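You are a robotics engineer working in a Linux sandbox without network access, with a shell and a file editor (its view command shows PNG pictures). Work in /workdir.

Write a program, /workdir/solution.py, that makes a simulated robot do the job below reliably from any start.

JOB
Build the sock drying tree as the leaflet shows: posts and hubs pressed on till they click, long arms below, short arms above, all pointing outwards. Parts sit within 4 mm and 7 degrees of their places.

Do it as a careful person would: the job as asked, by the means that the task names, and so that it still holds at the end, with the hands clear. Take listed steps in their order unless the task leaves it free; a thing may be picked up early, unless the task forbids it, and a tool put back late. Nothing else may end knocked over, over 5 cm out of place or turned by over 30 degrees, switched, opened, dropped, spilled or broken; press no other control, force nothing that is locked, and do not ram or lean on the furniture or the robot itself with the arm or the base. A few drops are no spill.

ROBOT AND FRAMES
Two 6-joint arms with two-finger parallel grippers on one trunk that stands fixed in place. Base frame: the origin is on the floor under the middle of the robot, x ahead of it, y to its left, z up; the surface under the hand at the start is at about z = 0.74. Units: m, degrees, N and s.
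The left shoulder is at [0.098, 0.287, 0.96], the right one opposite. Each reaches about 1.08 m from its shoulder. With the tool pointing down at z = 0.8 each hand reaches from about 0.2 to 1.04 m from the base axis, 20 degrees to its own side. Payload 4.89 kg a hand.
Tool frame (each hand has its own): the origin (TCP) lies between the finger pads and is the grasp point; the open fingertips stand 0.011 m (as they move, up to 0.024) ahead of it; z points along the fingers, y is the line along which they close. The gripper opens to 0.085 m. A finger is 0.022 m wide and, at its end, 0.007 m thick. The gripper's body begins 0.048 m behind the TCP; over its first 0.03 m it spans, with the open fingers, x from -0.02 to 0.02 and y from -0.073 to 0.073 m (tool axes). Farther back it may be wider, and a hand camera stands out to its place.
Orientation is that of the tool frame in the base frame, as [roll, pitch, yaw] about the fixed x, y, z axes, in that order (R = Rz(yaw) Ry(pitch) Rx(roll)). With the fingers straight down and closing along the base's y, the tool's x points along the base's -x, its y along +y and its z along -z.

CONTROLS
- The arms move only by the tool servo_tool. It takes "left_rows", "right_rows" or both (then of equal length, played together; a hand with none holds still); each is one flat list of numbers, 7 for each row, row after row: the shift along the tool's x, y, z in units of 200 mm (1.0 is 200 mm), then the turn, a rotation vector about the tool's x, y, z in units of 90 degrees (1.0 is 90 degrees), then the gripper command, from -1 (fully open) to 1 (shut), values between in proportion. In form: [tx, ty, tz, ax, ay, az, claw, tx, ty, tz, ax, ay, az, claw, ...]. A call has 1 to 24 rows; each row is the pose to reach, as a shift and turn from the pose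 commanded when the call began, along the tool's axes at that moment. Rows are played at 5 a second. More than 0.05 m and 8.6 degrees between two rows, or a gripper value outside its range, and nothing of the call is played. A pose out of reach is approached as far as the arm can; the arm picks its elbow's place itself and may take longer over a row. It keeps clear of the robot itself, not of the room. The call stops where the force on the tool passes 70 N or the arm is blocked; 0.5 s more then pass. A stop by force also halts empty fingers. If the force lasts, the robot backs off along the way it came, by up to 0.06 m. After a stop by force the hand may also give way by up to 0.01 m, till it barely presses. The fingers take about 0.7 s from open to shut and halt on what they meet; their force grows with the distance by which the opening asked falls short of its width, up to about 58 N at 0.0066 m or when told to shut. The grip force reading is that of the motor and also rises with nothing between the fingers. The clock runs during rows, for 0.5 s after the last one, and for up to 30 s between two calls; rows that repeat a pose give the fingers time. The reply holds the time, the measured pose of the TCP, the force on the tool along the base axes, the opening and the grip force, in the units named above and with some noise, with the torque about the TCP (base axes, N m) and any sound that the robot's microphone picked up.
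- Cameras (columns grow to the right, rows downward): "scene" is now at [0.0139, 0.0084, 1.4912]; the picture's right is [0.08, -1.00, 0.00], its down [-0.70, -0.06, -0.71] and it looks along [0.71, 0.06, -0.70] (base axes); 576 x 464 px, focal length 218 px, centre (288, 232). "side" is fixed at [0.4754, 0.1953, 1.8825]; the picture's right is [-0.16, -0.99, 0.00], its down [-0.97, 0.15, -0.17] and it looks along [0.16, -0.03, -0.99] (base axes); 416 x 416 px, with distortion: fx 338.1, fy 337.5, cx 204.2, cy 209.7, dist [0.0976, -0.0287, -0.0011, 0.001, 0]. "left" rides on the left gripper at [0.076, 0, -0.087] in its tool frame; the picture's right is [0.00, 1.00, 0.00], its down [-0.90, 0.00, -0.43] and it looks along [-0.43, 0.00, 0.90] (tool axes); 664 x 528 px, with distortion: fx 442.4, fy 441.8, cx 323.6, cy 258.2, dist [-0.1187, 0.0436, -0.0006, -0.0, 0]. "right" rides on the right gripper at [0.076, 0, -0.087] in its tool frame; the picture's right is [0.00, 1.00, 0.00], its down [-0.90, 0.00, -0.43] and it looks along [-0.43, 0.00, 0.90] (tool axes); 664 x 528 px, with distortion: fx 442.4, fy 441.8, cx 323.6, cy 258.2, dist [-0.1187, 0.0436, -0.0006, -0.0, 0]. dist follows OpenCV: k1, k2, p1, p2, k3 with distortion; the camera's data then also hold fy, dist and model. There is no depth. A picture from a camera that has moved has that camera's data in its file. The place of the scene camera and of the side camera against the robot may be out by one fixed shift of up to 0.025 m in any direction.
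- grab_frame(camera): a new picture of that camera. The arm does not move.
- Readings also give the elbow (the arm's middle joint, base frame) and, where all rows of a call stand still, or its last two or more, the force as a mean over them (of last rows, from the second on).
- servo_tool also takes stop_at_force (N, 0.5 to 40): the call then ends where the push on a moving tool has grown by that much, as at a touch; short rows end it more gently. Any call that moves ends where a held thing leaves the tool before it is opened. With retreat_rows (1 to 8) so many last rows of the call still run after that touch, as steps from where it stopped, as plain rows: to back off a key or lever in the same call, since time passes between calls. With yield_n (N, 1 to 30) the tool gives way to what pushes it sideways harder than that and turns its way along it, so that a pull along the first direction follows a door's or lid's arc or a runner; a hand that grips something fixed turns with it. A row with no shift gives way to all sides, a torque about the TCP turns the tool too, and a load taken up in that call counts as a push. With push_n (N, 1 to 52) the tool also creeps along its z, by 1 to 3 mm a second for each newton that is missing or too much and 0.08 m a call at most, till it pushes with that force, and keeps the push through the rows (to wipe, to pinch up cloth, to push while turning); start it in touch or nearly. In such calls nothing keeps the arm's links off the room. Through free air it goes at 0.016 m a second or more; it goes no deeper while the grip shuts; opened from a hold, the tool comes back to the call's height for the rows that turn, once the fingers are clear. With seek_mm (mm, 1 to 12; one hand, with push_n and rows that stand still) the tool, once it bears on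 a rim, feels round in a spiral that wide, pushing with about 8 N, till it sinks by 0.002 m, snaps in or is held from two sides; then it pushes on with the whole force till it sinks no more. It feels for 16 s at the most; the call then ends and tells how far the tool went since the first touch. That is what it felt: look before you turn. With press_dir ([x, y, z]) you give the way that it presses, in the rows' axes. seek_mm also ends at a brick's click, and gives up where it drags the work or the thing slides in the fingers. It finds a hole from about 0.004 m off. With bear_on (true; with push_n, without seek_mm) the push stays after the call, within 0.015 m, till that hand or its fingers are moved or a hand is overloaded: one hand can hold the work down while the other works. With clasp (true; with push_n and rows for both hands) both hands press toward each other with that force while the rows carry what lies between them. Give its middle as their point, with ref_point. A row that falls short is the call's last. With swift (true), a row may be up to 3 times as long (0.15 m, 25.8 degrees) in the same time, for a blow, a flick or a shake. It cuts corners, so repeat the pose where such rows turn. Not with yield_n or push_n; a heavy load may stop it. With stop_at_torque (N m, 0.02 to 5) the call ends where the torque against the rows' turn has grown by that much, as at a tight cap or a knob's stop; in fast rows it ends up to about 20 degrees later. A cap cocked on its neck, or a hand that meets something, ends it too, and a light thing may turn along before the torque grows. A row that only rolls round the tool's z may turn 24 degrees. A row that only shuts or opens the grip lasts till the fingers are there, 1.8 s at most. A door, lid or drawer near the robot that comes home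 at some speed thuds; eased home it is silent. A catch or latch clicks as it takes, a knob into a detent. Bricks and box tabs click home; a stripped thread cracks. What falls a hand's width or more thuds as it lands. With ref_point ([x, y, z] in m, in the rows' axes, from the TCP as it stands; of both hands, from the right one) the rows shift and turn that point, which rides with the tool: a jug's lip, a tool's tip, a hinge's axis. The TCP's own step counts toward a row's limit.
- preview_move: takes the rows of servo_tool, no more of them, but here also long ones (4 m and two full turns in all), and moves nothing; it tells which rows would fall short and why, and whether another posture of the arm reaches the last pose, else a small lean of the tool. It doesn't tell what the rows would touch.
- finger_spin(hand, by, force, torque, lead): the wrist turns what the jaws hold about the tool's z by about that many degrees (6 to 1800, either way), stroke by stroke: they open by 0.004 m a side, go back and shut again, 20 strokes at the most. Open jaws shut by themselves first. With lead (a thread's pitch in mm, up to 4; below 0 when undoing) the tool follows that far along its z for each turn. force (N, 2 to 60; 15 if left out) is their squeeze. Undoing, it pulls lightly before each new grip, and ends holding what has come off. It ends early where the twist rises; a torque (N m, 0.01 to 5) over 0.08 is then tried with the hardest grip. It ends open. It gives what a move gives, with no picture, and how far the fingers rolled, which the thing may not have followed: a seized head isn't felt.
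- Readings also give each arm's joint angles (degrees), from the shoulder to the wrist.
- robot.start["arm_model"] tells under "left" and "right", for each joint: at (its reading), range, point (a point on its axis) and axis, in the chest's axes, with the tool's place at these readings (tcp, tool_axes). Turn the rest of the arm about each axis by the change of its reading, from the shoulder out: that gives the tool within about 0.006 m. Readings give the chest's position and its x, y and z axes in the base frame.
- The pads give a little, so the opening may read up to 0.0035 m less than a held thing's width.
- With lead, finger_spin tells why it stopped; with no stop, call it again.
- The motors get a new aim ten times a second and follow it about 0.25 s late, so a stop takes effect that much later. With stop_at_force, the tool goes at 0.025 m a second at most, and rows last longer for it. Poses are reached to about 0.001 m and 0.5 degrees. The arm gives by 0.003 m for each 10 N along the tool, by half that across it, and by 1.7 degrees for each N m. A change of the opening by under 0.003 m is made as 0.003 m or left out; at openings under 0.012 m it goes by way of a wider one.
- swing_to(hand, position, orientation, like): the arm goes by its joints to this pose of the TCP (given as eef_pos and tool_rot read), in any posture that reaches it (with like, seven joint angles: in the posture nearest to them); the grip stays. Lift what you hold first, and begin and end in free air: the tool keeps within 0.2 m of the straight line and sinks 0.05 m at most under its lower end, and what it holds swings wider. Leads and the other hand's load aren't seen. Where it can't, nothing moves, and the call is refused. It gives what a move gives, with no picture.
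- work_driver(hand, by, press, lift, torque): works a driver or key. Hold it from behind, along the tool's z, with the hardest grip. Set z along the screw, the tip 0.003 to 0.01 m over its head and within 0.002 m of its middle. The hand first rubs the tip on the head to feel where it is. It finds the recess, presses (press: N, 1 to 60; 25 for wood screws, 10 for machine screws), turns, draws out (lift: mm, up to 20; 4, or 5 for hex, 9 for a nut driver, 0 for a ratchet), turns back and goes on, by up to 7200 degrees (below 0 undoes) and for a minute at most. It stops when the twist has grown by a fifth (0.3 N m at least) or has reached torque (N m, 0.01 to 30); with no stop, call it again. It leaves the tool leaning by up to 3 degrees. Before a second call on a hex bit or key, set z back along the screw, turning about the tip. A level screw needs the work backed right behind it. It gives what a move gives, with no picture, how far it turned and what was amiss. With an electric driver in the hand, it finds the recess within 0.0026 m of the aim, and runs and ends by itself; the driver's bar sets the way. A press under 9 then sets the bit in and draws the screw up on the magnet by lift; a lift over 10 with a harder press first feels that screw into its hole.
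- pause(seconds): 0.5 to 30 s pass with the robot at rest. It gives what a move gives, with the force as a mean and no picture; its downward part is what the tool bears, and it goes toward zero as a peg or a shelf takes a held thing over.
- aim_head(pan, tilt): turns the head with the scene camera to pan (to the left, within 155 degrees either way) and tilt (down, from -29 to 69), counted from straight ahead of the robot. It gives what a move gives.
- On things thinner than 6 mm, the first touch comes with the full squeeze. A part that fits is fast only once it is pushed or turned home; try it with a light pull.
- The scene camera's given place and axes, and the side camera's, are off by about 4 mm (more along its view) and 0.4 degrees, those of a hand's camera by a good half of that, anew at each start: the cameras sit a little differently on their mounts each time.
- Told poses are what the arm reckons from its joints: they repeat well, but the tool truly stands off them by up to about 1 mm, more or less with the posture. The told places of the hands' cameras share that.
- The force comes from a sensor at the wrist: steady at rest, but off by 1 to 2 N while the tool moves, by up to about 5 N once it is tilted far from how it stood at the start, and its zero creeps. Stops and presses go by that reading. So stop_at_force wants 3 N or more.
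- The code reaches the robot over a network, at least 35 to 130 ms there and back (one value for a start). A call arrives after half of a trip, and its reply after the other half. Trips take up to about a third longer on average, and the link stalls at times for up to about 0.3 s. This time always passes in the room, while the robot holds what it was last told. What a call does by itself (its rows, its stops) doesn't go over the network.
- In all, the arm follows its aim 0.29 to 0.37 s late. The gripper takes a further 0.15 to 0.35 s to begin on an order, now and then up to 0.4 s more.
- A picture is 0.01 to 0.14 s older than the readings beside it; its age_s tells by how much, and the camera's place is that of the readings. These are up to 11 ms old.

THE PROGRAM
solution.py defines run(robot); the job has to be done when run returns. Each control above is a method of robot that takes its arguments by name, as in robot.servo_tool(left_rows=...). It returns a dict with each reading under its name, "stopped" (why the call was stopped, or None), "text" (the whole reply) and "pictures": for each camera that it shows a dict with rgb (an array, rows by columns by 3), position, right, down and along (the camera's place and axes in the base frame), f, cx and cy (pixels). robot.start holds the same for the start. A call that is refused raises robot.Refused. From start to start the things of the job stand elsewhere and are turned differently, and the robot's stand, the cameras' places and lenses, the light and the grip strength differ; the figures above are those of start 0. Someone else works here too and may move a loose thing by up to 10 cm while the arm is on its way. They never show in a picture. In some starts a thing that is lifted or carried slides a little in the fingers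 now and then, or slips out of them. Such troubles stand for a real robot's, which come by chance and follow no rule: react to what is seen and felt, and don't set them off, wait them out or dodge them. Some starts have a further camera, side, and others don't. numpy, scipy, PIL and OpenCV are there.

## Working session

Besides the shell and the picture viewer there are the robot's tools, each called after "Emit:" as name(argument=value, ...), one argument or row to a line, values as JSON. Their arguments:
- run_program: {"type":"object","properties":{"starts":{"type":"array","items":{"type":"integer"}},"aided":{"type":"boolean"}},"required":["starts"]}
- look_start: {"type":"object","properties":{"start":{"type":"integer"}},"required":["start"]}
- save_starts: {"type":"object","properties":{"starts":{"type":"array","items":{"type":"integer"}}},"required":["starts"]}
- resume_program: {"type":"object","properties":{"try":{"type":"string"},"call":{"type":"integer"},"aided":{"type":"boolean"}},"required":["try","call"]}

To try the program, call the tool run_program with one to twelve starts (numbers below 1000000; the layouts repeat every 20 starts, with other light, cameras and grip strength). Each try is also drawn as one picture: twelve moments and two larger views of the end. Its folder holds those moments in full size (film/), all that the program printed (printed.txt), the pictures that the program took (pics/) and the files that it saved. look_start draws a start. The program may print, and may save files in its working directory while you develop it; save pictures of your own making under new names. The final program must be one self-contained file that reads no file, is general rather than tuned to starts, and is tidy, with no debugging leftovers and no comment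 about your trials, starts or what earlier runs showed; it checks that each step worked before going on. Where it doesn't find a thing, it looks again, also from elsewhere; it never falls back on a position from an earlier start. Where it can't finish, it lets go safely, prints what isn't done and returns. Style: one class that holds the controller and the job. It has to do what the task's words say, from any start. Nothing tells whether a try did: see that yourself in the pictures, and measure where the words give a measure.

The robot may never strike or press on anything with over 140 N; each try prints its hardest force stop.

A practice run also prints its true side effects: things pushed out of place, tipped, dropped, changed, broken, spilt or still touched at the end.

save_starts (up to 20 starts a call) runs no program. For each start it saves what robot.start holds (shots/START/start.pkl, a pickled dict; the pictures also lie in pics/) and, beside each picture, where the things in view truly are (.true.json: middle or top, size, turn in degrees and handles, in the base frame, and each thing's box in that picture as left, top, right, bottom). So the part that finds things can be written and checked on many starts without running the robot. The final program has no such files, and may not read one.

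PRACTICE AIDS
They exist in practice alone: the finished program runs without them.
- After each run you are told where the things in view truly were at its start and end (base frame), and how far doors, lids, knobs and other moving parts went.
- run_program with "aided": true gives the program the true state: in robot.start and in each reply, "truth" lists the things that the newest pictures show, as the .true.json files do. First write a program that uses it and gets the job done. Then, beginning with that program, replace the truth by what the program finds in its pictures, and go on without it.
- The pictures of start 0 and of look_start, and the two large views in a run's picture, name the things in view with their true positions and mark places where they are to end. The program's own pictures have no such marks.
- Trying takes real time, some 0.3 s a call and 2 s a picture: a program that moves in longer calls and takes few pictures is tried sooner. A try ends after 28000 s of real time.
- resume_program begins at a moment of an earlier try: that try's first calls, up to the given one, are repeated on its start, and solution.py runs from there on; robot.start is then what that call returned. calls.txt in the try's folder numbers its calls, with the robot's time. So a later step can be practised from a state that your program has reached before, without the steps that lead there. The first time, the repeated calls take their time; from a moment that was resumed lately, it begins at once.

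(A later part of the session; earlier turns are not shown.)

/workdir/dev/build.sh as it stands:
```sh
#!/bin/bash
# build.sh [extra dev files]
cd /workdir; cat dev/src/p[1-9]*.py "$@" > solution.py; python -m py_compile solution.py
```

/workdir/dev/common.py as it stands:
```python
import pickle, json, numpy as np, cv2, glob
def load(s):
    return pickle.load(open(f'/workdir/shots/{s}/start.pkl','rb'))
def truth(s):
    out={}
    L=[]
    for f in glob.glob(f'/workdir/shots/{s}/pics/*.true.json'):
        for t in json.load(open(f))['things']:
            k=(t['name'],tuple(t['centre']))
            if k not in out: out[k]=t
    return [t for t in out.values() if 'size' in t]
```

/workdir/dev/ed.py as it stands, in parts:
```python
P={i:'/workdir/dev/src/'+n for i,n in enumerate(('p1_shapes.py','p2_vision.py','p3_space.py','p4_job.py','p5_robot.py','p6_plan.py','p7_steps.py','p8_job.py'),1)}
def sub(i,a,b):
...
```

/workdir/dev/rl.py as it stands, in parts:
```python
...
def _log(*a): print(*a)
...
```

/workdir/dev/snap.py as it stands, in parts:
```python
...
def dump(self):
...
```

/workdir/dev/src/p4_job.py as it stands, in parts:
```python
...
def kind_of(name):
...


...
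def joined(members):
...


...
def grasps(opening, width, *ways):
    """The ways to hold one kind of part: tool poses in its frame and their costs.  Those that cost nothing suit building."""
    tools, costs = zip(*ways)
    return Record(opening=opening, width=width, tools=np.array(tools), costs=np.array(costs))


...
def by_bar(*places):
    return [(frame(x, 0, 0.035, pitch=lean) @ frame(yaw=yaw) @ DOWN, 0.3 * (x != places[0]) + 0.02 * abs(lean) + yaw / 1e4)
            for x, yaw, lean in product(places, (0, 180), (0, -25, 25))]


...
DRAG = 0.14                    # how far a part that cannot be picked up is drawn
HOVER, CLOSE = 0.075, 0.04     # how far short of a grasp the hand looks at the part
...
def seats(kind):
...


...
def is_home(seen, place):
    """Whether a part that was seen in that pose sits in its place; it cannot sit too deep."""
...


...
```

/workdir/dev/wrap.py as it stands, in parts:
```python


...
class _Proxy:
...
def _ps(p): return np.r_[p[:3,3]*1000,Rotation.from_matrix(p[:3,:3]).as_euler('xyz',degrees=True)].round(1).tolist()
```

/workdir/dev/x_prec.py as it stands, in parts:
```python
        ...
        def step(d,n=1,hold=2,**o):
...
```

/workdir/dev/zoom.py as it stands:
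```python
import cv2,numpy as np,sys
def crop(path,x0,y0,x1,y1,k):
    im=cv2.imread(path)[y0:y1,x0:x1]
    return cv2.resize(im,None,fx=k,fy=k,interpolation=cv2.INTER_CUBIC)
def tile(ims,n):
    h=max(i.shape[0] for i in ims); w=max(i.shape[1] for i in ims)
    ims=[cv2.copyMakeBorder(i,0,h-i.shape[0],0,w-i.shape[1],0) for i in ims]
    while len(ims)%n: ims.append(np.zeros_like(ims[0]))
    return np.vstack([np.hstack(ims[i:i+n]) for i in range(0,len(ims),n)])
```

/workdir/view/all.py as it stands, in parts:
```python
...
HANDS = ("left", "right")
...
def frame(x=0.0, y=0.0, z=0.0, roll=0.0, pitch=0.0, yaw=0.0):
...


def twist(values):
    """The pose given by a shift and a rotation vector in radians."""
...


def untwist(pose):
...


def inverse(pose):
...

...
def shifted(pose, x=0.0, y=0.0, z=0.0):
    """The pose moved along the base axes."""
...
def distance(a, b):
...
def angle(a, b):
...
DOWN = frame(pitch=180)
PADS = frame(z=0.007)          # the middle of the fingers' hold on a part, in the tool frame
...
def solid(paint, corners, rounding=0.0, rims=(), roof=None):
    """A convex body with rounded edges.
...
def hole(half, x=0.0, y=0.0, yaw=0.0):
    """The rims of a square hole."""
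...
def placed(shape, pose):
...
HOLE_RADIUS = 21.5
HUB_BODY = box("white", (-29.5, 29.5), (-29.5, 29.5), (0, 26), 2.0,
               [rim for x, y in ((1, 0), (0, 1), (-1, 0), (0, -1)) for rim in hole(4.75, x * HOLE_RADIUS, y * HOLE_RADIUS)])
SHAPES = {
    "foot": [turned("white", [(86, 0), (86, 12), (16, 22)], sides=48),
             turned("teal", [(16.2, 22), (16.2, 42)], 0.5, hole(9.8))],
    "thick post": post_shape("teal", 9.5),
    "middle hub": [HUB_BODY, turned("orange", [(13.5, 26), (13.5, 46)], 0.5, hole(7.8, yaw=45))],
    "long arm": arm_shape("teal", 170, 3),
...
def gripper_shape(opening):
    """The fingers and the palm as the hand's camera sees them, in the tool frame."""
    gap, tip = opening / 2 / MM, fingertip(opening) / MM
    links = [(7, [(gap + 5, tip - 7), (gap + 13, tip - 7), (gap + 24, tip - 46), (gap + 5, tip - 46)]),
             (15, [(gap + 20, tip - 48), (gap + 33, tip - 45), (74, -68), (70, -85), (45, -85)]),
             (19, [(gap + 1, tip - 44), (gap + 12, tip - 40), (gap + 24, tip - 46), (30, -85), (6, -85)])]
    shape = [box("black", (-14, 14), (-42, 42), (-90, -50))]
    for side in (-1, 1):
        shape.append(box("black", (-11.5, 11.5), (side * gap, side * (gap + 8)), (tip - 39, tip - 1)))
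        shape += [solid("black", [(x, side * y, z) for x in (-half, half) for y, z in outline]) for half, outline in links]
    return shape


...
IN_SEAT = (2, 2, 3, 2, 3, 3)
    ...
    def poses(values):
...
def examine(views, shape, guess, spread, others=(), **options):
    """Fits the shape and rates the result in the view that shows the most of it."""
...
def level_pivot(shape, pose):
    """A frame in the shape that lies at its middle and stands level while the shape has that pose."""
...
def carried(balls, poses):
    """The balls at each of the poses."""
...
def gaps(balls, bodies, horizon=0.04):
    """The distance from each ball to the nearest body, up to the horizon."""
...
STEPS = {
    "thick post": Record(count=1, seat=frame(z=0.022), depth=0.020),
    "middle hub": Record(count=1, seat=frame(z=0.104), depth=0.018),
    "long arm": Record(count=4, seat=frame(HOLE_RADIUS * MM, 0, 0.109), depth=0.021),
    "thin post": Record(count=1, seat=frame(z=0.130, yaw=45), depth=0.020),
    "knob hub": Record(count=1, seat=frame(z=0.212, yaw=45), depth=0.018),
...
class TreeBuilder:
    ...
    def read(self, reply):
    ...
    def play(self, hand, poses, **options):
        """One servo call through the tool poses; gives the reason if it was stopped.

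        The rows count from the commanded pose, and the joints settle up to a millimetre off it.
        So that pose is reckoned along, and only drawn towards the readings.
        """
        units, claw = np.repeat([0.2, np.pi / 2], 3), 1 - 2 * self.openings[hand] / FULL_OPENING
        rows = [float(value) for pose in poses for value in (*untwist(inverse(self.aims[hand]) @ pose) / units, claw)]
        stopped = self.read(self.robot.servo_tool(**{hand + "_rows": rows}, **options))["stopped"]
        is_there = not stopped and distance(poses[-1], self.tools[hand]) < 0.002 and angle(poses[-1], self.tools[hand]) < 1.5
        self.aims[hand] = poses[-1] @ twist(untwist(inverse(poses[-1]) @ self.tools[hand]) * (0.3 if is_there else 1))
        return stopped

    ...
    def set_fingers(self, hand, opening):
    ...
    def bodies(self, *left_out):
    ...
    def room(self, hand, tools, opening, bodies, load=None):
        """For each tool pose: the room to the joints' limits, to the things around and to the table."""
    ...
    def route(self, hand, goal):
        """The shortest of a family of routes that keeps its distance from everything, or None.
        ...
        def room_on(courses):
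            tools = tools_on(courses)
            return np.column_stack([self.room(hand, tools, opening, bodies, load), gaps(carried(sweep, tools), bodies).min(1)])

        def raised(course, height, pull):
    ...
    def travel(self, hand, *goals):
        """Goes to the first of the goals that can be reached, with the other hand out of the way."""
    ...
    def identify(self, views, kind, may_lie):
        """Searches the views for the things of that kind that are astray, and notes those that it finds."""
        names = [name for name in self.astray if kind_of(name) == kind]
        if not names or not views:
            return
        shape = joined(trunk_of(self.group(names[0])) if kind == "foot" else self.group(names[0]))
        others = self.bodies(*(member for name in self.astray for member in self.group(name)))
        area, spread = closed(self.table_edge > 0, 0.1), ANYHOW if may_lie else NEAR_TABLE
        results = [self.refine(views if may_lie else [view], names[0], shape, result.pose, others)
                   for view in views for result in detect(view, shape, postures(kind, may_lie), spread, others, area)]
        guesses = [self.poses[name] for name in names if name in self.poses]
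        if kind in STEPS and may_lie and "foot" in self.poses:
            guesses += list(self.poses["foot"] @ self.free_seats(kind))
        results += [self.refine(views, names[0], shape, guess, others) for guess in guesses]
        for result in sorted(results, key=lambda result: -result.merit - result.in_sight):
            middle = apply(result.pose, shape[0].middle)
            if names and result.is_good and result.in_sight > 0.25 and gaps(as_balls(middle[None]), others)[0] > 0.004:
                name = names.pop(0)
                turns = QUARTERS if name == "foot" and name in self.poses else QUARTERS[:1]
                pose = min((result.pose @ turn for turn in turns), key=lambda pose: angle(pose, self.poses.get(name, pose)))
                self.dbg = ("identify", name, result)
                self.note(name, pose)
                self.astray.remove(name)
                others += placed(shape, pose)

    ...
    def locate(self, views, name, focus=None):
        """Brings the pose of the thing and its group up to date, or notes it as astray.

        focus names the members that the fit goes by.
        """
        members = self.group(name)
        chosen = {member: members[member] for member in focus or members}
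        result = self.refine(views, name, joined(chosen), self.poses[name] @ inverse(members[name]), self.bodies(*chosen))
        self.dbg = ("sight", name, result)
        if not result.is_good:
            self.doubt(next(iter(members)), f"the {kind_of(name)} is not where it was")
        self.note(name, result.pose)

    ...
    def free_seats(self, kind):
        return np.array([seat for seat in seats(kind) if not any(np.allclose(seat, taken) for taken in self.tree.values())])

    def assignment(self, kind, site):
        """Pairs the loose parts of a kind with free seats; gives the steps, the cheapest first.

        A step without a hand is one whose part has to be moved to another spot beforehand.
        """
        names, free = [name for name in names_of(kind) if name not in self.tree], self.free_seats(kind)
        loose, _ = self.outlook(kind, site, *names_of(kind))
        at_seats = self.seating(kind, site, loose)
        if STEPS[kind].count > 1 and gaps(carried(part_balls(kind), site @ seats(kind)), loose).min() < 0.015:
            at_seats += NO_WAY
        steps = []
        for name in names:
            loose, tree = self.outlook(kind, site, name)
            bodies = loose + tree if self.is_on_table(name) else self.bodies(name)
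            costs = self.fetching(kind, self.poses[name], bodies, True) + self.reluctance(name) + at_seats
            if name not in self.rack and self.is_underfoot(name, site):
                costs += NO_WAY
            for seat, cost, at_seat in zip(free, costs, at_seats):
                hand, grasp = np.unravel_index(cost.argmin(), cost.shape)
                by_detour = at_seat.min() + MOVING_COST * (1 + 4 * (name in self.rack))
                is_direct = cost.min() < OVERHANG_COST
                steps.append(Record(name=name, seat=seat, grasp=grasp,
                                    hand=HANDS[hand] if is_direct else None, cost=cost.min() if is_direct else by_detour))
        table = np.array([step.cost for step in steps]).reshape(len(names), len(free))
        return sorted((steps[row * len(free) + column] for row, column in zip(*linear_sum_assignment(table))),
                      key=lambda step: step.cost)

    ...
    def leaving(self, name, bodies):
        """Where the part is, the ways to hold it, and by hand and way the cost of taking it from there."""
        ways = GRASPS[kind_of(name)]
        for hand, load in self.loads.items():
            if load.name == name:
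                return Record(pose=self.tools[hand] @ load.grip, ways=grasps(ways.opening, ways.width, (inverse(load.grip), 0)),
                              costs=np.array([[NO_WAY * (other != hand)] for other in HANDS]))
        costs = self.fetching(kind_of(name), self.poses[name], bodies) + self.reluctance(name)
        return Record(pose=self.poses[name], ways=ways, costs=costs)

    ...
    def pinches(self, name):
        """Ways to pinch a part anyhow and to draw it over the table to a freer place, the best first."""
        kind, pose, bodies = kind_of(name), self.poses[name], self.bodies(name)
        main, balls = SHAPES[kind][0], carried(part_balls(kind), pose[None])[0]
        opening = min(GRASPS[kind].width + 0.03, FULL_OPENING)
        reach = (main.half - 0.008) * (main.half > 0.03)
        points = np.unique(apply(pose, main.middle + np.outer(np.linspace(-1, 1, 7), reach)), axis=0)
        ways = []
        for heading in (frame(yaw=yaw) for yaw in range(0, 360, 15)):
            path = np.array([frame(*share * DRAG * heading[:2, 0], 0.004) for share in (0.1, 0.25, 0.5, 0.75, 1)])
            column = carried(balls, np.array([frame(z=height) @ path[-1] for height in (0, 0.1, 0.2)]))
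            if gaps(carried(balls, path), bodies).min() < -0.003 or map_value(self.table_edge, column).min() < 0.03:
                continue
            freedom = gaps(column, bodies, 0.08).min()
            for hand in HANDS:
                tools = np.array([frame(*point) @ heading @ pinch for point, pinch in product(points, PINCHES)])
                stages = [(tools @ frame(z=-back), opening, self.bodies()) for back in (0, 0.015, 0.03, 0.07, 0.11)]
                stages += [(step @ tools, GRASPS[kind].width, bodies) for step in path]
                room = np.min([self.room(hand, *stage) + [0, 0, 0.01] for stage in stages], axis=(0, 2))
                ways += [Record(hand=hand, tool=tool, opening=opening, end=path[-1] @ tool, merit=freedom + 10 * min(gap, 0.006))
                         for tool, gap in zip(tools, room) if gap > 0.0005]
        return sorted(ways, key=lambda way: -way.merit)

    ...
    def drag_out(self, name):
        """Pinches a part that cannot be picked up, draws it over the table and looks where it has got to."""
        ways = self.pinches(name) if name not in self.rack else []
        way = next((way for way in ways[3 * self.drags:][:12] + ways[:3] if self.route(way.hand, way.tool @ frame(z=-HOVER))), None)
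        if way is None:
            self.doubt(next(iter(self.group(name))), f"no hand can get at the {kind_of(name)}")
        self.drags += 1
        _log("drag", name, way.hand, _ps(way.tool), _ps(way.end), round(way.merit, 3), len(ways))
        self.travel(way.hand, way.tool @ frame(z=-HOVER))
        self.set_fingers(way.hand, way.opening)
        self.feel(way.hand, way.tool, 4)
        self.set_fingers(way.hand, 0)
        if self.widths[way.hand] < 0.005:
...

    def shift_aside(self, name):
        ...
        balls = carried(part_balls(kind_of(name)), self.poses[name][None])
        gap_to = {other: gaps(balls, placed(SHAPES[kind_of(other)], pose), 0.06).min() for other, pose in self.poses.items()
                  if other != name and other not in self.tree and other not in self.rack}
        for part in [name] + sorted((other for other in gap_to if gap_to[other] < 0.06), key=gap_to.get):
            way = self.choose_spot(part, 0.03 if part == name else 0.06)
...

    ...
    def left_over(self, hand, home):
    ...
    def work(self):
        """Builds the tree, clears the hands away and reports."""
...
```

```bash
cd /workdir/dev; cat src/p2_vision.py; cat ed.py; grep -n "dbg\|_log\|_ps" src/*
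```

```text
# ---------------------------------------------------------------------------------------------
# Pictures
# ---------------------------------------------------------------------------------------------

PAINTS = ("teal", "orange", "wood", "white", "black")

# How far the pose of a thing may be off: in mm along and degrees about level axes.
ON_TABLE = (6, 6, 0.3, 0.05, 0.05, 5)
NEAR_TABLE = (8, 8, 3, 0.3, 0.3, 8)    # as a camera that is not calibrated sees it
IN_SEAT = (2, 2, 3, 2, 3, 3)
ANYHOW = (8, 8, 6, 6, 6, 8)


def ramp(values, low, high):
    return np.clip((values - low) / (high - low), 0, 1)


def paint_maps(rgb, table):
    """How much each pixel looks like each paint, judged against the colour of the table top."""
    logs = np.log(np.maximum(cv2.GaussianBlur(rgb, (0, 0), 1.0), 0) + 4)
    relative = logs - np.log(table + 4).astype(np.float32)
    red, blue = relative[..., 0] - relative[..., 1], relative[..., 2] - relative[..., 1]
    light, warm = relative.mean(axis=2), ramp(red - blue, 0.25, 0.45)
    orange = ramp(red + 0.4 * np.maximum(blue, -0.5) + 0.1 * np.maximum(light, -0.3), 0.26, 0.32)
    maps = {"teal": ramp(np.maximum(blue, 0) - red, 0.12, 0.32), "orange": orange, "wood": warm * (1 - orange)}
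    neutral = (1 - warm) * (1 - orange) * ramp(red + blue / 2 + 0.2 * np.maximum(light, 0), 0.05, 0.12)
    maps["white"] = neutral * ramp(light, -0.55, -0.3)
    maps["black"] = neutral - maps["white"]
    maps["table"] = np.clip(1 - sum(maps.values()), 0, 1) * ramp(light, -1.0, -0.6)
    return maps


@lru_cache(maxsize=4)
def lens_maps(width, height, fx, fy, cx, cy, distortion, border):
    real = np.array([[fx, 0, cx], [0, fy, cy], [0, 0, 1]])
    ideal = np.array([[fx, 0, cx + border], [0, fx, cy + border], [0, 0, 1]])
    size = (width + 2 * border, height + 2 * border)
    columns, rows = cv2.initUndistortRectifyMap(real, np.array(distortion), None, ideal, size, cv2.CV_32FC1)
    return columns, rows, (columns > 1) & (columns < width - 2) & (rows > 1) & (rows < height - 2)


def told_pose(picture):
    """The camera's pose as the robot gives it."""
    pose = frame(*picture["position"])
    pose[:3, :3] = Rotation.from_matrix(np.array([picture[k] for k in ("right", "down", "along")]).T).as_matrix()
    return pose


def pinhole_view(picture, pose, border=24):
    """The picture freed of distortion."""
    height, width = picture["rgb"].shape[:2]
    columns, rows, framed = lens_maps(width, height, picture["f"], picture.get("fy", picture["f"]), picture["cx"],
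                                      picture["cy"], tuple(picture.get("dist", np.zeros(5))), border)
    rgb = cv2.remap(picture["rgb"], columns, rows, cv2.INTER_CUBIC, borderMode=cv2.BORDER_REPLICATE)
    return Record(rgb=rgb.astype(np.float32), framed=framed, usable=framed, pose=pose, f=picture["f"],
                  centre=np.array([picture["cx"], picture["cy"]]) + border)


def without(view, shape):
    """The view with the pixels that the shape covers left out."""
    return Record(**{**vars(view), "usable": view.usable & (render(view, shape) == 0)})


def table_colour(view):
    """The median of the pixels that have the table's pale green, or None if there are few."""
    pixels = cv2.blur(view.rgb, (5, 5))[view.usable][::7]
    logs = np.log(np.maximum(pixels, 0) + 4)
    greenness = logs[:, 1] - (logs[:, 0] + logs[:, 2]) / 2
    chosen = (greenness > 0.07) & (greenness < 0.25) & (pixels[:, 1] > 60) & (np.abs(logs[:, 0] - logs[:, 2]) < 0.3)
    return np.median(pixels[chosen], axis=0) if chosen.mean() > 0.1 else None


def project(view, points, pose=None):
    pose = view.pose if pose is None else pose
    local = (np.asarray(points) - pose[:3, 3]) @ pose[:3, :3]
    return view.centre + view.f * local[..., :2] / np.maximum(local[..., 2:], 0.005)


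def on_level(view, pixels, height):
    """Where the pixels' rays meet the level plane at that height."""
    pixels = np.asarray(pixels, float)
    rays = np.concatenate([(pixels - view.centre) / view.f, np.ones_like(pixels[..., :1])], -1) @ view.pose[:3, :3].T
    return view.pose[:3, 3] + rays * (height - view.pose[2, 3]) / np.minimum(rays[..., 2:], -0.01)


def sample(image, pixels):
    if not pixels.size:
        return np.zeros(pixels.shape[:2])
    return cv2.remap(np.asarray(image, np.float32), np.ascontiguousarray(pixels, np.float32), None, cv2.INTER_LINEAR)


def fill(image, pixels, value):
    outline = np.clip(pixels * 16, -2e5, 2e5).round().astype(np.int32)
    cv2.fillConvexPoly(image, cv2.convexHull(outline), value, shift=4)


def render(view, shape, others=()):
    """A picture that holds the number of each paint, from one on; the others' numbers are negative."""
    image = np.zeros(view.usable.shape, np.int16)
    bodies = [(body, 1) for body in shape] + [(body, -1) for body in others]
    eye, along = view.pose[:3, 3], view.pose[:3, 2]
    for body, sign in sorted(bodies, key=lambda item: -np.linalg.norm(apply(item[0].pose, item[0].middle) - eye)):
        corners = apply(body.pose, body.corners)
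        if ((corners - eye) @ along).max() > 0.02:
            fill(image, project(view, corners), sign * (PAINTS.index(body.paint) + 1))
    return image


def grown(mask, size):
    return cv2.dilate(mask.astype(np.uint8), np.ones((size, size))) > 0


def crossing(body, eye, points):
    """Where the rays from the eye enter the body, as a share of the way to the points."""
    back = inverse(body.pose)
    start = apply(back, eye)
    outside = body.planes[:, :3] @ start + body.planes[:, 3]
    rate = (apply(back, points) - start) @ body.planes[:, :3].T
    share = -outside / np.where(np.abs(rate) < 1e-12, 1e-12, rate)
    enter = np.where(rate < 0, share, 0).max(axis=1)
    leave = np.where(rate >= 0, share, np.inf).min(axis=1)
    return np.where(enter < leave, enter, np.inf)


def ray_gap(eye, points, place):
    """How far the rays from the eye through the points pass from the place."""
    return np.linalg.norm(np.cross(unit(points - eye), place - eye), axis=1)


def visible_edges(view, shape, others):
    """Points on the shape's outlines and hole rims that the camera can see.

    glance says how flatly the face beside each point is seen; such faces mirror their surroundings.
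    """
    eye = view.pose[:3, 3]
    pieces = []
    for number, body in enumerate(shape):
        local_eye = apply(inverse(body.pose), eye)
        for is_rim, samples in enumerate((body.edges, body.rims)):
            place, along, normal_a, normal_b = samples.transpose(1, 0, 2)
            sight = unit(local_eye - place)
            facing_a, facing_b = (normal_a * sight).sum(1), (normal_b * sight).sum(1)
            outward = unit(np.cross(along, sight))
            outward *= np.sign((outward * (normal_b if is_rim else normal_a + normal_b)).sum(1))[:, None]
            shown = (facing_a > 0 if is_rim else facing_a * facing_b < 0) & (np.abs((sight * along).sum(1)) < 0.985)
            place = apply(body.pose, place + outward * body.rounding * (not is_rim))
            labels = np.tile([number, PAINTS.index(body.paint), is_rim], (len(place), 1))
            pieces.append(np.column_stack([place, outward @ body.pose[:3, :3].T, along @ body.pose[:3, :3].T,
                                           1 - np.maximum(facing_a, facing_b), labels])[shown])
    rows = np.concatenate(pieces)
    rows = rows[sample(~grown(~view.usable, 5), project(view, rows[None, :, :3]))[0] > 0.99]
    place, outward, along, glance = rows[:, :3], rows[:, 3:6], rows[:, 6:9], rows[:, 9]
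    owner, paint, is_rim = rows[:, 10:].astype(int).T
    shown = np.ones(len(rows), bool)
    for number, body in enumerate(shape + others if len(rows) else []):
        if ray_gap(eye, place, apply(body.pose, body.middle)).min() < np.linalg.norm(body.half) + MM:
            inner, outer = (crossing(body, eye, place + side * outward * 0.7 * MM) for side in (-1, 1))
            blends_in = (paint == PAINTS.index(body.paint)) & (is_rim == 0) & (outer < 1.3)
            shown &= (owner == number) | (np.minimum(inner, outer) > 0.99) & ~blends_in
    return Record(place=place[shown], outward=outward[shown], along=along[shown], glance=glance[shown],
                  paint=paint[shown], is_rim=is_rim[shown] == 1)


def match_edges(view, edges, reach):
    """Looks across each edge point, up to reach pixels each way, for the edge in the picture."""
    pixels = project(view, edges.place)
    along = unit(project(view, edges.place + 0.1 * MM * edges.along) - pixels)
    across = along[:, ::-1] * [1, -1]
    across *= np.sign(((project(view, edges.place + 0.1 * MM * edges.outward) - pixels) * across).sum(1))[:, None]
    steps = np.arange(-2 * round(reach) - 2, 2 * round(reach) + 3) / 2

    def profile(image, offset):
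        line = pixels[:, None] + (steps + offset)[None, :, None] * across[:, None]
        return sum(sample(image, line + k * along[:, None]) for k in (-1, 0, 1)) / 3

    change = profile(view.rgb, 0.75) - profile(view.rgb, -0.75)
    strength = np.linalg.norm(change, axis=2)
    weight = np.zeros_like(strength)
    for number in np.unique(edges.paint):
        inside, outside = (profile(view.paints[PAINTS[number]], offset) for offset in (-2, 2))
        contrast = 1 - outside * (0.4 if PAINTS[number] in ("white", "wood") else 0.9)
        contrast = np.where(edges.is_rim[:, None], np.where(change.sum(2) < 0, 1, 0.3), contrast)
        inside = np.maximum(inside, 0.05 + 0.45 * ramp(edges.glance, 0.4, 0.6)[:, None])
        weight = np.where((edges.paint == number)[:, None], inside * contrast, weight)
    peak = np.zeros(strength.shape, bool)
    peak[:, 1:-1] = (strength[:, 1:-1] >= strength[:, :-2]) & (strength[:, 1:-1] > strength[:, 2:])
    score = peak * np.sqrt(np.maximum(strength - 5, 0)) * weight
    best = np.clip((score * np.exp(-0.5 * (steps / reach) ** 2)).argmax(axis=1), 1, len(steps) - 2)
    before, at, after = (strength[np.arange(len(best)), best + k] for k in (-1, 0, 1))
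    offset = steps[best] + 0.25 * np.clip((before - after) / np.minimum(before - 2 * at + after, -1e-6), -1, 1)
    return Record(pixels=pixels + offset[:, None] * across, across=across, offset=offset,
                  weight=ramp(score[np.arange(len(best)), best], 0.5, 4.0))


def fit(views, shape, guess, spread, others=(), reaches=(8, 5, 3, 2), pivot=np.eye(4), mount_spread=(), flanks=1.0):
    """Fits the shape's pose to the edges in the views.

    spread says how far the guess may be off: in mm along and degrees about the axes of the pivot,
    a frame in the shape.  With mount_spread the camera's seat on the hand is fitted as well.
    Gives the pose, that seat, the share of the expected edges that were found in place, and their weight.
    """
    scale = np.array([*spread, *mount_spread]) * np.tile([MM] * 3 + [np.pi / 180] * 3, 1 + bool(mount_spread))
    values, base, back = np.zeros(len(scale) + 1), guess @ pivot, inverse(pivot)
    cameras = [view.pose for view in views]
    error = weight = worth = np.zeros(0)

    def poses(values):
        moves = values[:-1] * scale
        return base @ twist(moves[:6]) @ back, twist(moves[6:]) if mount_spread else np.eye(4)

    def misfit(values):
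        pose, seat = poses(values)
        halo = 0.3 * values[-1]
        return np.concatenate([((project(view, apply(pose, points), camera @ seat) - match.pixels)
                                * match.across).sum(1) + halo for view, camera, points, match in matches])

    for reach in reaches:
        pose, seat = poses(values)
        matches = []
        for view, camera in zip(views, cameras):
            view = Record(**{**vars(view), "pose": camera @ seat})
            edges = visible_edges(view, placed(shape, pose), list(others))
            if len(edges.place):
                matches.append((view, camera, apply(inverse(pose), edges.place), match_edges(view, edges, reach)))
        if not matches:
            break
        weight = np.concatenate([match.weight for *_, match in matches])
        worth = np.concatenate([np.where(np.abs(match.across[:, 0]) > 0.7, flanks, 1) for *_, match in matches])
        for _ in range(5):
            error = misfit(values)
            slope = np.stack([misfit(values + step) - error for step in 0.01 * np.eye(len(values))], 1) / 0.01
            trust = 0.5 * weight * worth / (1 + (error / (0.25 * reach)) ** 2)
            values = values - np.linalg.solve(slope.T @ (trust[:, None] * slope) + np.eye(len(values)),
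                                              slope.T @ (trust * error) + values)
        error = misfit(values)
    pose, seat = poses(values)
    found = np.sum((np.abs(error) < 1.0) & (weight > 0.2)) / max(len(error), 20)
    return Record(pose=pose, seat=seat, found=found, support=np.exp(-0.5 * (error / 0.6) ** 2) @ (weight * worth))


def agreement(view, shape, others=()):
    """Gives how well the picture's paints fill the shape and end at it, and how much of it is in sight."""
    whole, labels = render(view, shape) > 0, render(view, shape, others)
    inside = (labels > 0) & view.usable
    if inside.sum() < 30:
        return 0.0, 0.0
    around = grown(inside, 11) & ~grown(whole, 3) & view.usable
    scores, weights = [], []
    for number in np.unique(labels[inside]):
        paint, area, rim = view.paints[PAINTS[number - 1]], inside & (labels == number), around & (labels != -number)
        scores.append(paint[area].mean() - 0.4 * paint[rim].sum() / max(rim.sum(), 30))
        weights.append(np.sqrt(area.sum()))
    corners = project(view, corners_of(shape))
    score = np.exp(np.average(np.log(np.maximum(scores, 0.02)), weights=weights))
    return score, sample(view.framed, corners[None]).mean() * inside.sum() / whole.sum()


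def crosswise_contrast(view, shape, others):
    """How clearly the paints end at those outlines of the shape that run from left to right in the view."""
    edges = visible_edges(view, shape, others)
    pixels = project(view, edges.place)
    across = unit(project(view, edges.place + 0.1 * MM * edges.outward) - pixels)
    lines = pixels[:, None] + np.array([-3, -1.5, 1.5, 3])[:, None] * across[:, None]
    weight = ~edges.is_rim * (np.abs(across[:, 1]) > 0.7) * np.where(edges.glance > 0.6, 0.2, 1)
    return sum(weight @ (sample(view.paints[PAINTS[number]], lines) @ [1, 1, -1, -1] * (edges.paint == number))
               for number in np.unique(edges.paint))


def best_matches(view, free_paints, shape, postures, seed, size):
    """Slides pictures of the shape in each posture over the seed pixel; gives the poses that match best.

    size is the shape's width in pixels; the work is done at a scale that makes it about 60.
    """
    scale = min(1.0, 60 / size)
    small = Record(pose=view.pose, f=view.f * scale, centre=(view.centre - seed) * scale + 80, usable=np.ones((160, 160)))
    warp = np.column_stack([scale * np.eye(2), 80 - scale * seed])
    known = cv2.warpAffine(view.usable.astype(np.float32), warp, (160, 160))
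    paints = {number: cv2.warpAffine(cv2.GaussianBlur(free_paints[paint], (0, 0), 0.4 / scale), warp, (160, 160))
              for number, paint in enumerate(PAINTS, 1) if any(body.paint == paint for body in shape)}
    level = TABLE + 0.02
    matches = []
    for posture in postures:
        pose = frame(*on_level(view, seed, level)[:2], TABLE) @ posture
        labels = render(small, placed(shape, pose))
        left, top, width, height = cv2.boundingRect(grown(labels, 5).astype(np.uint8))
        labels = labels[top:top + height, left:left + width]
        rim = grown(labels, 5) & (labels == 0)
        score, total = 0, 1e-9
        for number in set(paints) & set(np.unique(labels)):
            area = labels == number
            kernel = (area / area.sum() - 0.7 * rim / max(rim.sum(), 1)).astype(np.float32)
            score += np.sqrt(area.sum()) * cv2.matchTemplate(paints[number] + 0.4 * (1 - known), kernel, cv2.TM_CCORR)
            total += np.sqrt(area.sum())
        if np.ndim(score):
            rows, columns = np.nonzero(grown(labels, 3))
            rows, columns = np.clip(80 - rows, 0, score.shape[0] - 1), np.clip(80 - columns, 0, score.shape[1] - 1)
            best = score[rows, columns].argmax()
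            shift = np.array([columns[best] - left, rows[best] - top]) / scale
            move = on_level(view, seed + shift, level) - on_level(view, seed, level)
            matches.append((score[rows[best], columns[best]] / total, shifted(pose, *move)))
    matches.sort(key=lambda match: -match[0])
    chosen = []
    for score, pose in matches:
        if score > max(0.25, matches[0][0] - 0.15) and all(angle(pose, other) > 25 for other in chosen):
            chosen.append(pose)
    return chosen[:5]


def examine(views, shape, guess, spread, others=(), **options):
    """Fits the shape and rates the result in the view that shows the most of it."""
    result = fit(views, shape, guess, spread, others, **options)
    result.score, result.in_sight = max((agreement(view, placed(shape, result.pose), others) for view in views),
                                        key=lambda rating: rating[1])
    result.is_good = result.score > 0.5 and result.found > 0.45 and result.in_sight > 0.1
    result.merit = result.score + result.found
    return result


def level_pivot(shape, pose):
    """A frame in the shape that lies at its middle and stands level while the shape has that pose."""
    return inverse(pose) @ frame(*middle_of(shape, pose))


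def detect(view, shape, postures, spread, others, area):
    """All the places in the view, and in that area of the map, where the shape rests in one of the postures."""
    others, results = list(others), []
    width = np.linalg.norm(np.ptp(corners_of(shape), axis=0))
    places = on_level(view, np.indices(view.usable.shape[::-1]).T, TABLE + 0.02)
    sizes = width * view.f / np.linalg.norm(places - view.pose[:3, 3], axis=2)

    def unexplained():
        labels = render(view, others)
        return {paint: view.paints[paint] * (view.usable & ~grown(labels == number, 5))
                for number, paint in enumerate(PAINTS, 1)}

    paints = unexplained()
    blobs = cv2.GaussianBlur(paints[shape[0].paint], (0, 0), 0.003 * sizes.max() / width)
    _, labels, boxes, _ = cv2.connectedComponentsWithStats((blobs > 0.5).astype(np.uint8))
    extent = boxes[:, 2:4].max(axis=1)[labels] / sizes
    untried = (blobs > 0.5) & (extent > 0.3) & (extent < 2.5) & map_value(area, places)
    for _ in range(12):
        if not untried.any():
            break
        seed = np.array(cv2.minMaxLoc(cv2.blur(blobs, (15, 15)) * untried)[3])
        size = sizes[seed[1], seed[0]]
        fits = [examine([view], shape, guess, spread, others, reaches=(size / 16, 5, 3, 2), pivot=level_pivot(shape, guess))
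                for guess in best_matches(view, paints, shape, postures, seed, size)]
        best = max(fits, key=lambda result: result.merit, default=None)
        if best and best.is_good and best.in_sight > 0.25:
            results.append(best)
            others += placed(shape, best.pose)
            paints = unexplained()
            untried &= ~grown(render(view, placed(shape, best.pose)), 11)
        untried &= cv2.circle(np.ones(untried.shape, np.uint8), seed.tolist(), round(size / 2.5), 0, -1) > 0
    return results
P={i:'/workdir/dev/src/'+n for i,n in enumerate(('p1_shapes.py','p2_vision.py','p3_space.py','p4_job.py','p5_robot.py','p6_plan.py','p7_steps.py','p8_job.py'),1)}
def sub(i,a,b):
    s=open(P[i]).read(); assert s.count(a)==1,(i,s.count(a),a); open(P[i],'w').write(s.replace(a,b))
def between(i,a,b,new):
    s=open(P[i]).read(); x=s.index(a); y=s.index(b,x) if b else len(s); open(P[i],'w').write(s[:x]+new+s[y:])
src/p5_robot.py:254:                self.dbg = ("identify", name, result)
src/p5_robot.py:322:        self.dbg = ("sight", name, result)
src/p5_robot.py:365:        self.dbg = ("load", load.name, result)
src/p5_robot.py:386:        self.dbg = ("calibrate", "foot", result)
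src/p6_plan.py:122:        self.dbg = best_cost
src/p7_steps.py:90:        _log("drag", name, way.hand, _ps(way.tool), _ps(way.end), round(way.merit, 3), len(ways))
src/p7_steps.py:110:                _log("spot", part, way.hand, way.grasp, _ps(way.spot), round(way.cost, 2))
src/p7_steps.py:153:            self.dbg = (f"touch {x} {y}", self.loads[hand].name, self.left_over(hand, home))
src/p7_steps.py:156:            self.dbg = ("push", self.loads[hand].name, self.left_over(hand, home))
src/p7_steps.py:169:                self.dbg = (f"press {force}", self.loads[hand].name, self.left_over(hand, home))
src/p7_steps.py:181:                self.dbg = (f"ease {tilt}", self.loads[hand].name, self.left_over(hand, home))
src/p7_steps.py:199:        _log("   seated", name, _ps(inverse(place) @ self.poses[name]))
src/p8_job.py:12:                _log("TROUBLE", self.robot.n, repr(trouble) if isinstance(trouble, ValueError) else trouble)
src/p8_job.py:35:        _log("site", _ps(self.site), self.dbg)
src/p8_job.py:63:        self.dbg = ("sits", name, Record(**{**vars(result), "pose": inverse(place) @ result.pose}))
```

```bash
cd /workdir/dev; rm -rf src_bak4; cp -r src src_bak4; python - <<'E'
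import re
from ed import *
sub(8,'''                _log("TROUBLE", self.robot.n, repr(trouble) if isinstance(trouble, ValueError) else trouble)
''','''                print(f"Setback: {str(trouble).split(';')[0]}.")
''')
for i in P:
    s=open(P[i]).read()
    s=''.join(l for l in s.splitlines(True) if not re.match(r'\s*(self\.dbg =|_log\()',l))
    open(P[i],'w').write(s)
E
grep -n "dbg\|_log\|_ps" src/*; awk 'length>120{print FILENAME":"FNR": "length}' src/* | wc -l; awk 'length>120{print FILENAME":"FNR": "length}' src/*; grep -h TROUBLE ../runs/01[4-7]*/dev.txt | cut -d' ' -f3- | cut -c1-220 | sed 's/[0-9][0-9.]*/N/g' | sort | uniq -c | sort -rn | head -40; cat rl.py
```

```text
16
src/p1_shapes.py:168: 124
src/p1_shapes.py:209: 123
src/p2_vision.py:276: 122
src/p2_vision.py:347: 124
src/p4_job.py:82: 125
src/p4_job.py:95: 123
src/p5_robot.py:52: 125
src/p5_robot.py:121: 127
src/p5_robot.py:253: 124
src/p5_robot.py:320: 122
src/p6_plan.py:41: 124
src/p6_plan.py:65: 122
src/p6_plan.py:83: 128
src/p6_plan.py:188: 129
src/p7_steps.py:86: 132
src/p7_steps.py:104: 124
    124 the long arm is not to be seen
    122 the short arm has been tried too often
     33 no hand can move the short arm to a better spot
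     30 the foot is not where it was
     26 the right hand has no free route
     15 the short arm is not where it was
     12 the long arm has been tried too often
     11 the short arm has slid far in the fingers
     11 the right hand fell short of its aim
     10 the long arm is not where it was
     10 the knob hub is not where it was
      9 the left hand stopped in row N (left hand): the held thing left the tool; the commanded pose is now the measured one
      8 the middle hub is not where it was
      6 the right hand stopped in row N (right hand): the held thing left the tool; the commanded pose is now the measured one
      5 the short arm is not seen between the fingers
      4 the long arm has slid far in the fingers
      3 the short arm is not to be seen
      2 the long arm is not seen between the fingers
      2 the left hand fell short of its aim
      1 the short arm does not settle over its seat
      1 the left hand stopped in row N (left hand): the force on the tool passed its limit at N N (the readings are from after the stop); the commanded pose is now the measured one
      1 the fingers met something on the way to the short arm
# replay helpers
import sys,pickle,time,glob,json; sys.path.insert(0,'/workdir/dev')
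import os; os.environ['OMP_NUM_THREADS']=os.environ['OPENBLAS_NUM_THREADS']='1'
_src=''.join(open(f).read() for f in sorted(glob.glob('/workdir/dev/src/p[1-9]*.py'))); open('/workdir/view/all.py','w').write(_src); exec(compile(_src,'/workdir/view/all.py','exec'))
from zoom import tile
from common import load,truth
np.set_printoptions(precision=4,suppress=True,linewidth=200)
def readlog(d):
    out=[]
    with open(sorted(glob.glob(f'/workdir/runs/{d}*'))[0]+'/log.pkl','rb') as f:
        while True:
            try: n,name,kw,r=pickle.load(f)
            except EOFError: break
            out.append(Record(n=n,name=name,kw=kw,r=r))
    return out
def dec(r):
    r=dict(r)
    if r.get('pictures'): r['pictures']={k:{**p,'rgb':cv2.imdecode(p['rgb'],1)} for k,p in r['pictures'].items()}
    return r
class Fake:
    Refused=KeyError
    def __init__(s,log): s.log=log; s.start=dec(log[0].r)
    def grab_frame(s,camera): return dec(s.cur.r)
def builder(log): return TreeBuilder(Fake(log))
def view_at(b,n):
    log=b.robot.log
    for e in log[:n]:
        if 'left_eef_pos' in e.r: b.read(e.r)
    b.robot.cur=log[n]; return b.look(log[n].kw['camera'])
def frames(log): return [e.n for e in log if e.name=='grab_frame']
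def bgr(v): return np.clip(v.rgb[:,:,::-1]*(0.6+0.4*v.usable[...,None])*1.15,0,255).astype(np.uint8)
def over(v,shape,others=(),k=3,crop=True):
    e=visible_edges(v,shape,list(others)); im=cv2.resize(bgr(v),None,fx=k,fy=k,interpolation=cv2.INTER_CUBIC)
    if not len(e.place): return im
    m=match_edges(v,e,2); uv=project(v,e.place)
    for u,o,w in zip(uv,m.offset,m.weight): cv2.circle(im,tuple(np.round((u+.5)*k-.5).astype(int)),1,(0,255,0) if abs(o)<1 and w>.2 else (255,0,255),-1)
    lo=np.clip((uv.min(0)-12)*k,0,None).astype(int); hi=((uv.max(0)+12)*k).astype(int)
    return im[lo[1]:hi[1],lo[0]:hi[0]] if crop else im
def fitto(im,w,h):
    k=min(w/im.shape[1],h/im.shape[0]); return cv2.resize(im,None,fx=k,fy=k,interpolation=cv2.INTER_AREA)
def ps(p): return np.r_[p[:3,3]*1000,Rotation.from_matrix(p[:3,:3]).as_euler('xyz',degrees=True)].round(2)
def pm(v):
    col=dict(teal=(255,255,0),orange=(0,128,255),wood=(0,0,160),white=(255,255,255),black=(255,0,255),table=(0,80,0))
    return (sum(v.paints[k][...,None]*np.array(c) for k,c in col.items())*(0.4+0.6*v.usable[...,None])).clip(0,255).astype(np.uint8)
NAME={'round foot':'foot','post holder':'holder'}
def true_pose(t):
    k=NAME.get(t['name'],t['name']); c=t['centre']; yaw=t.get('yaw',0)
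    if k in('knob hub','thin post'): yaw+=45
    p=frame(c[0],c[1],c[2]-t['size'][2]/2,yaw=yaw)
    if k=='long arm': p=p@frame(-0.08275)
    if k=='short arm': p=p@frame(-0.05775)
    return k,p
import re
def devlines(d): return open(sorted(glob.glob(f'/workdir/runs/{d}*'))[0]+'/dev.txt').read().split('\n')
def seats_of(d,L,upto=10**9):
    out={}
    for l in devlines(d):
        m=re.match(r'\s*\[(\d+)\] calibrate .*\[([^\[]*)\]\s*$',l)
        if m:
            v=eval(m[2]); h=L[int(m[1])].kw['camera']
            if int(m[1])<=upto: out[h]=out.get(h,np.eye(4))@frame(*np.array(v[:3])*MM,*v[3:])
    return out
def events(d,what):
    out=[]
    for l in devlines(d):
        m=re.match(r'\s*\[(\d+)\] '+what+r' ([a-z ]+\d?) \[([^\]]*)\] sc (\S+) f (\S+)',l)
        if m: v=eval(m[3]); out.append(Record(n=int(m[1]),name=m[2].strip(),pose=frame(*np.array(v[:3])*MM,*v[3:]),v=v,sc=float(m[4]),f=float(m[5])))
    return out

def set_mounts(b,d,L,upto=10**9):
    if not hasattr(b,'m0'): b.m0=dict(b.mounts)
    c=seats_of(d,L,upto); b.calibrated=dict(c); b.mounts={h:b.m0[h]@c.get(h,np.eye(4)) for h in HANDS}
def state(d,n):
    b=TreeBuilder.__new__(TreeBuilder); vars(b).update(pickle.load(open(f'/workdir/runs/{d}/state_{n}.pkl','rb'))); return b
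def _log(*a): print(*a)
def _ps(p): return ps(p).round(1).tolist()
```

```bash
cd /workdir/dev; python - <<'E'
from ed import *
sub(1,'''               [rim for x, y in ((1, 0), (0, 1), (-1, 0), (0, -1)) for rim in hole(4.75, x * HOLE_RADIUS, y * HOLE_RADIUS)])''',
'''               [rim for x, y in ((1, 0), (0, 1), (-1, 0), (0, -1))
                for rim in hole(4.75, x * HOLE_RADIUS, y * HOLE_RADIUS)])''')
sub(1,'''        shape += [solid("black", [(x, side * y, z) for x in (-half, half) for y, z in outline]) for half, outline in links]''',
'''        shape += [solid("black", [(x, side * y, z) for x in (-half, half) for y, z in outline])
                  for half, outline in links]''')
sub(2,'''    small = Record(pose=view.pose, f=view.f * scale, centre=(view.centre - seed) * scale + 80, usable=np.ones((160, 160)))''',
'''    small = Record(pose=view.pose, f=view.f * scale, centre=(view.centre - seed) * scale + 80,
                   usable=np.ones((160, 160)))''')
sub(2,'''        fits = [examine([view], shape, guess, spread, others, reaches=(size / 16, 5, 3, 2), pivot=level_pivot(shape, guess))
''','''        fits = [examine([view], shape, guess, spread, others, reaches=(size / 16, 5, 3, 2),
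                        pivot=level_pivot(shape, guess))
''')
sub(4,'''    """The ways to hold one kind of part: tool poses in its frame and their costs.  Those that cost nothing suit building."""''',
'''    """The ways to hold one kind of part: tool poses in its frame, and costs that are nil if they suit building."""''')
sub(4,'''    return [(frame(x, 0, 0.035, pitch=lean) @ frame(yaw=yaw) @ DOWN, 0.3 * (x != places[0]) + 0.02 * abs(lean) + yaw / 1e4)
''','''    """Closing across the bar at these places along it."""
    return [(frame(x, 0, 0.035, pitch=lean) @ frame(yaw=yaw) @ DOWN, 0.3 * (x != places[0]) + abs(lean) / 50 + yaw / 1e4)
''')
sub(5,'''        is_there = not stopped and distance(poses[-1], self.tools[hand]) < 0.002 and angle(poses[-1], self.tools[hand]) < 1.5
        self.aims[hand] = poses[-1] @ twist(untwist(inverse(poses[-1]) @ self.tools[hand]) * (0.3 if is_there else 1))
''','''        aim, tool = poses[-1], self.tools[hand]
        is_there = not stopped and distance(aim, tool) < 0.002 and angle(aim, tool) < 1.5
        self.aims[hand] = aim @ twist(untwist(inverse(aim) @ tool) * (0.3 if is_there else 1))
''')
sub(5,'''            return np.column_stack([self.room(hand, tools, opening, bodies, load), gaps(carried(sweep, tools), bodies).min(1)])
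''','''            to_swing = gaps(carried(sweep, tools), bodies).min(axis=1)
            return np.column_stack([self.room(hand, tools, opening, bodies, load), to_swing])
''')
sub(5,'''                pose = min((result.pose @ turn for turn in turns), key=lambda pose: angle(pose, self.poses.get(name, pose)))
''','''                last = self.poses.get(name, result.pose)
                pose = min((result.pose @ turn for turn in turns), key=lambda pose: angle(pose, last))
''')
sub(5,'''        result = self.refine(views, name, joined(chosen), self.poses[name] @ inverse(members[name]), self.bodies(*chosen))
''','''        guess = self.poses[name] @ inverse(members[name])
        result = self.refine(views, name, joined(chosen), guess, self.bodies(*chosen))
''')
sub(6,'''        return np.array([seat for seat in seats(kind) if not any(np.allclose(seat, taken) for taken in self.tree.values())])
''','''        taken = self.tree.values()
        return np.array([seat for seat in seats(kind) if not any(np.allclose(seat, other) for other in taken)])
''')
sub(6,'''                steps.append(Record(name=name, seat=seat, grasp=grasp,
                                    hand=HANDS[hand] if is_direct else None, cost=cost.min() if is_direct else by_detour))
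''','''                steps.append(Record(name=name, seat=seat, grasp=grasp, hand=HANDS[hand] if is_direct else None,
                                    cost=cost.min() if is_direct else by_detour))
''')
sub(6,'''                return Record(pose=self.tools[hand] @ load.grip, ways=grasps(ways.opening, ways.width, (inverse(load.grip), 0)),
''','''                return Record(pose=self.tools[hand] @ load.grip,
                              ways=grasps(ways.opening, ways.width, (inverse(load.grip), 0)),
''')
sub(6,'''                ways += [Record(hand=hand, tool=tool, opening=opening, end=path[-1] @ tool, merit=freedom + 10 * min(gap, 0.006))
''','''                ways += [Record(hand=hand, tool=tool, opening=opening, end=path[-1] @ tool,
                                merit=freedom + 10 * min(gap, 0.006))
''')
sub(7,'''        way = next((way for way in ways[3 * self.drags:][:12] + ways[:3] if self.route(way.hand, way.tool @ frame(z=-HOVER))), None)
''','''        ways = ways[3 * self.drags:][:12] + ways[:3]
        way = next((way for way in ways if self.route(way.hand, way.tool @ frame(z=-HOVER))), None)
''')
sub(7,'''        gap_to = {other: gaps(balls, placed(SHAPES[kind_of(other)], pose), 0.06).min() for other, pose in self.poses.items()
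                  if other != name and other not in self.tree and other not in self.rack}
''','''        gap_to = {other: gaps(balls, placed(SHAPES[kind_of(other)], self.poses[other]), 0.06).min()
                  for other in self.poses if other != name and other not in self.tree and other not in self.rack}
''')
E
awk 'length>120{print FILENAME":"FNR": "length}' src/*
cat > x_dev.py <<'E'
_B = []
def _pose(p): return _ps(p)
class Dev(TreeBuilder):
    inject = None
    def pick(s, hand, name, grasp):
        _log(f'[{s.robot.n} t={s.robot.t}] pick', hand, name, grasp); return super().pick(hand, name, grasp)
    def refine(s, *a):
        s.last = super().refine(*a); return s.last
    def locate(s, views, name, focus=None):
        try: super().locate(views, name, focus)
        finally:
            r = s.last; _log(f'  [{s.robot.n}] sight {name} {_ps(r.pose)} sc {r.score:.2f} f {r.found:.2f} v {r.in_sight:.2f}')
    def identify(s, views, kind, may_lie):
        before = list(s.astray); super().identify(views, kind, may_lie)
        for n in before:
            if n not in s.astray: _log(f'  [{s.robot.n}] identify {n} {_ps(s.poses[n])} sc 0 f 0')
    def weigh_up(s, hand, view):
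        ld = s.loads[hand]; g = ld.grip; ok = None
        try:
            ok = super().weigh_up(hand, view); return ok
        finally:
            _log(f'  [{s.robot.n}] load {ld.name} {_ps(inverse(PADS) @ ld.grip @ inverse(g) @ PADS)} sc {ok} f 0')
    def calibrate(s, hand):
        m = s.mounts[hand]; super().calibrate(hand)
        if s.mounts[hand] is not m: _log(f'  [{s.robot.n}] calibrate foot {_ps(s.poses["foot"])} sc 0 f 0', _ps(inverse(m) @ s.mounts[hand]))
    def enter(s, hand, home, depth):
        s.home = home; s.npush = 0; return super().enter(hand, home, depth)
    def push(s, hand, force):
        a = s.left_over(hand, s.home); super().push(hand, force)
        _log(f'  [{s.robot.n}] push {force} {s.loads[hand].name} {a*1000:.1f} -> {s.left_over(hand, s.home)*1000:.1f}')
    def sits(s, name, views):
        r = examine(views, SHAPES[kind_of(name)], s.poses[name], IN_SEAT, s.bodies(name), reaches=(5, 3, 2, 2))
        _log(f'  [{s.robot.n}] sits {name} {_ps(inverse(s.poses[name]) @ r.pose)} sc {r.score:.2f} f {r.found:.2f} v {r.in_sight:.2f}')
        return r.is_good and is_home(r.pose, s.poses[name])
    def choose_site(s):
        r = super().choose_site(); _log('site', _ps(r)); return r
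    def choose_spot(s, name, *a):
        w = super().choose_spot(name, *a); _log('spot', name, w and (w.hand, w.grasp, _ps(w.spot), round(w.cost, 2))); return w
    def drag_out(s, name):
        _log(f'[{s.robot.n}] DRAG', name, _ps(s.poses[name])); return super().drag_out(name)
_print = print
def print(*a):
    if a[0].startswith('Setback'):
        b = _B[0]; _log('TROUBLE', b.robot.n, a[0][9:])
        if 'Error: ' in _tb.format_exc() and 'RuntimeError' not in _tb.format_exc(): _log(_tb.format_exc()[-1500:])
        if b.setbacks < 12:
            _pk.dump({k: v for k, v in vars(b).items() if k not in ('robot', 'troubles')}, open(f'state_{b.robot.n}.pkl', 'wb'))
    else: _print(*a)
def run(robot):
    b = Dev(_Proxy(robot)); _B[:] = [b]; t = _time.time(); err = ''
    try: b.work()
    except Exception as e: err = repr(e); _log(_tb.format_exc()[-1500:])
    _print('real', round(_time.time() - t), 'sim', b.robot.t, 'setbacks', b.setbacks, err)
E
cat > sum.sh <<'E'
#!/bin/bash
cd /workdir
for d in runs/$1_*; do echo -n "$d: "; grep -h "TROUBLE\|DRAG\|INJECT\|Error" $d/dev.txt | grep -v "^    " | cut -c1-110 | uniq | head -${2:-14} | awk '{ printf "%s |", $0 }' | sed 's/long arm/L/g; s/short arm/S/g; s/TROUBLE/T/g; s/ the / /g; s/is not where it was/NW/g; s/stopped in row [0-9]* ([a-z]* hand)://g; s/; commanded[^|]*//g'; echo; done
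E
sed -n 95,97p src/p4_job.py; df -h /workdir | tail -1; du -sh ../runs
```

```text
src/p4_job.py:96: 121
    """Closing across the bar at these places along it."""
    return [(frame(x, 0, 0.035, pitch=lean) @ frame(yaw=yaw) @ DOWN, 0.3 * (x != places[0]) + abs(lean) / 50 + yaw / 1e4)
            for x, yaw, lean in product(places, (0, 180), (0, -25, 25))]
/dev/vda        252G  8.3G   73G  11% /
6.6G	../runs
```

```bash
cd /workdir/dev; python - <<'E'
from ed import *
sub(4,'''    return [(frame(x, 0, 0.035, pitch=lean) @ frame(yaw=yaw) @ DOWN, 0.3 * (x != places[0]) + abs(lean) / 50 + yaw / 1e4)
''','''    return [(frame(x, 0, 0.035, pitch=lean) @ frame(yaw=yaw) @ DOWN,
             0.3 * (x != places[0]) + 0.02 * abs(lean) + yaw / 1e4)
''')
E
cat > x_inject.py <<'E'
# fault injection: the hand opens by itself near the tree, once or twice a run
_line_up = Dev.line_up
def _inj(s, hand, seat):
    if s.inject is None:
        s.rng = np.random.default_rng(int(abs(s.robot.start['left_eef_pos'][0]) * 1e5) + 1)
        s.inject = [int(s.rng.integers(3, 9)), int(s.rng.integers(9, 13))]
    if len(s.tree) in s.inject:
        s.inject.remove(len(s.tree)); load = s.loads[hand]; step = STEPS[kind_of(load.name)]
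        aim = shifted(s.poses['foot'] @ seat @ inverse(load.grip), z=step.depth + 0.03)
        r = s.rng.uniform(.02, .07) + .03 * (step.count == 1)
        s.travel(hand, *[shifted(aim, r * np.cos(a), r * np.sin(a)) for a in s.rng.uniform(0, 6.28, 8)])
        _log('INJECT', s.robot.n, load.name)
        s.set_fingers(hand, s.widths[hand] + .015); s.robot.pause(seconds=1)
        raise RuntimeError('injected drop')
    return _line_up(s, hand, seat)
Dev.line_up = _inj
E
rm -rf ../runs/014_* ../runs/015_*; cd ..; dev/build.sh dev/wrap.py dev/x_dev.py dev/x_inject.py
```

```text
(no output)
```

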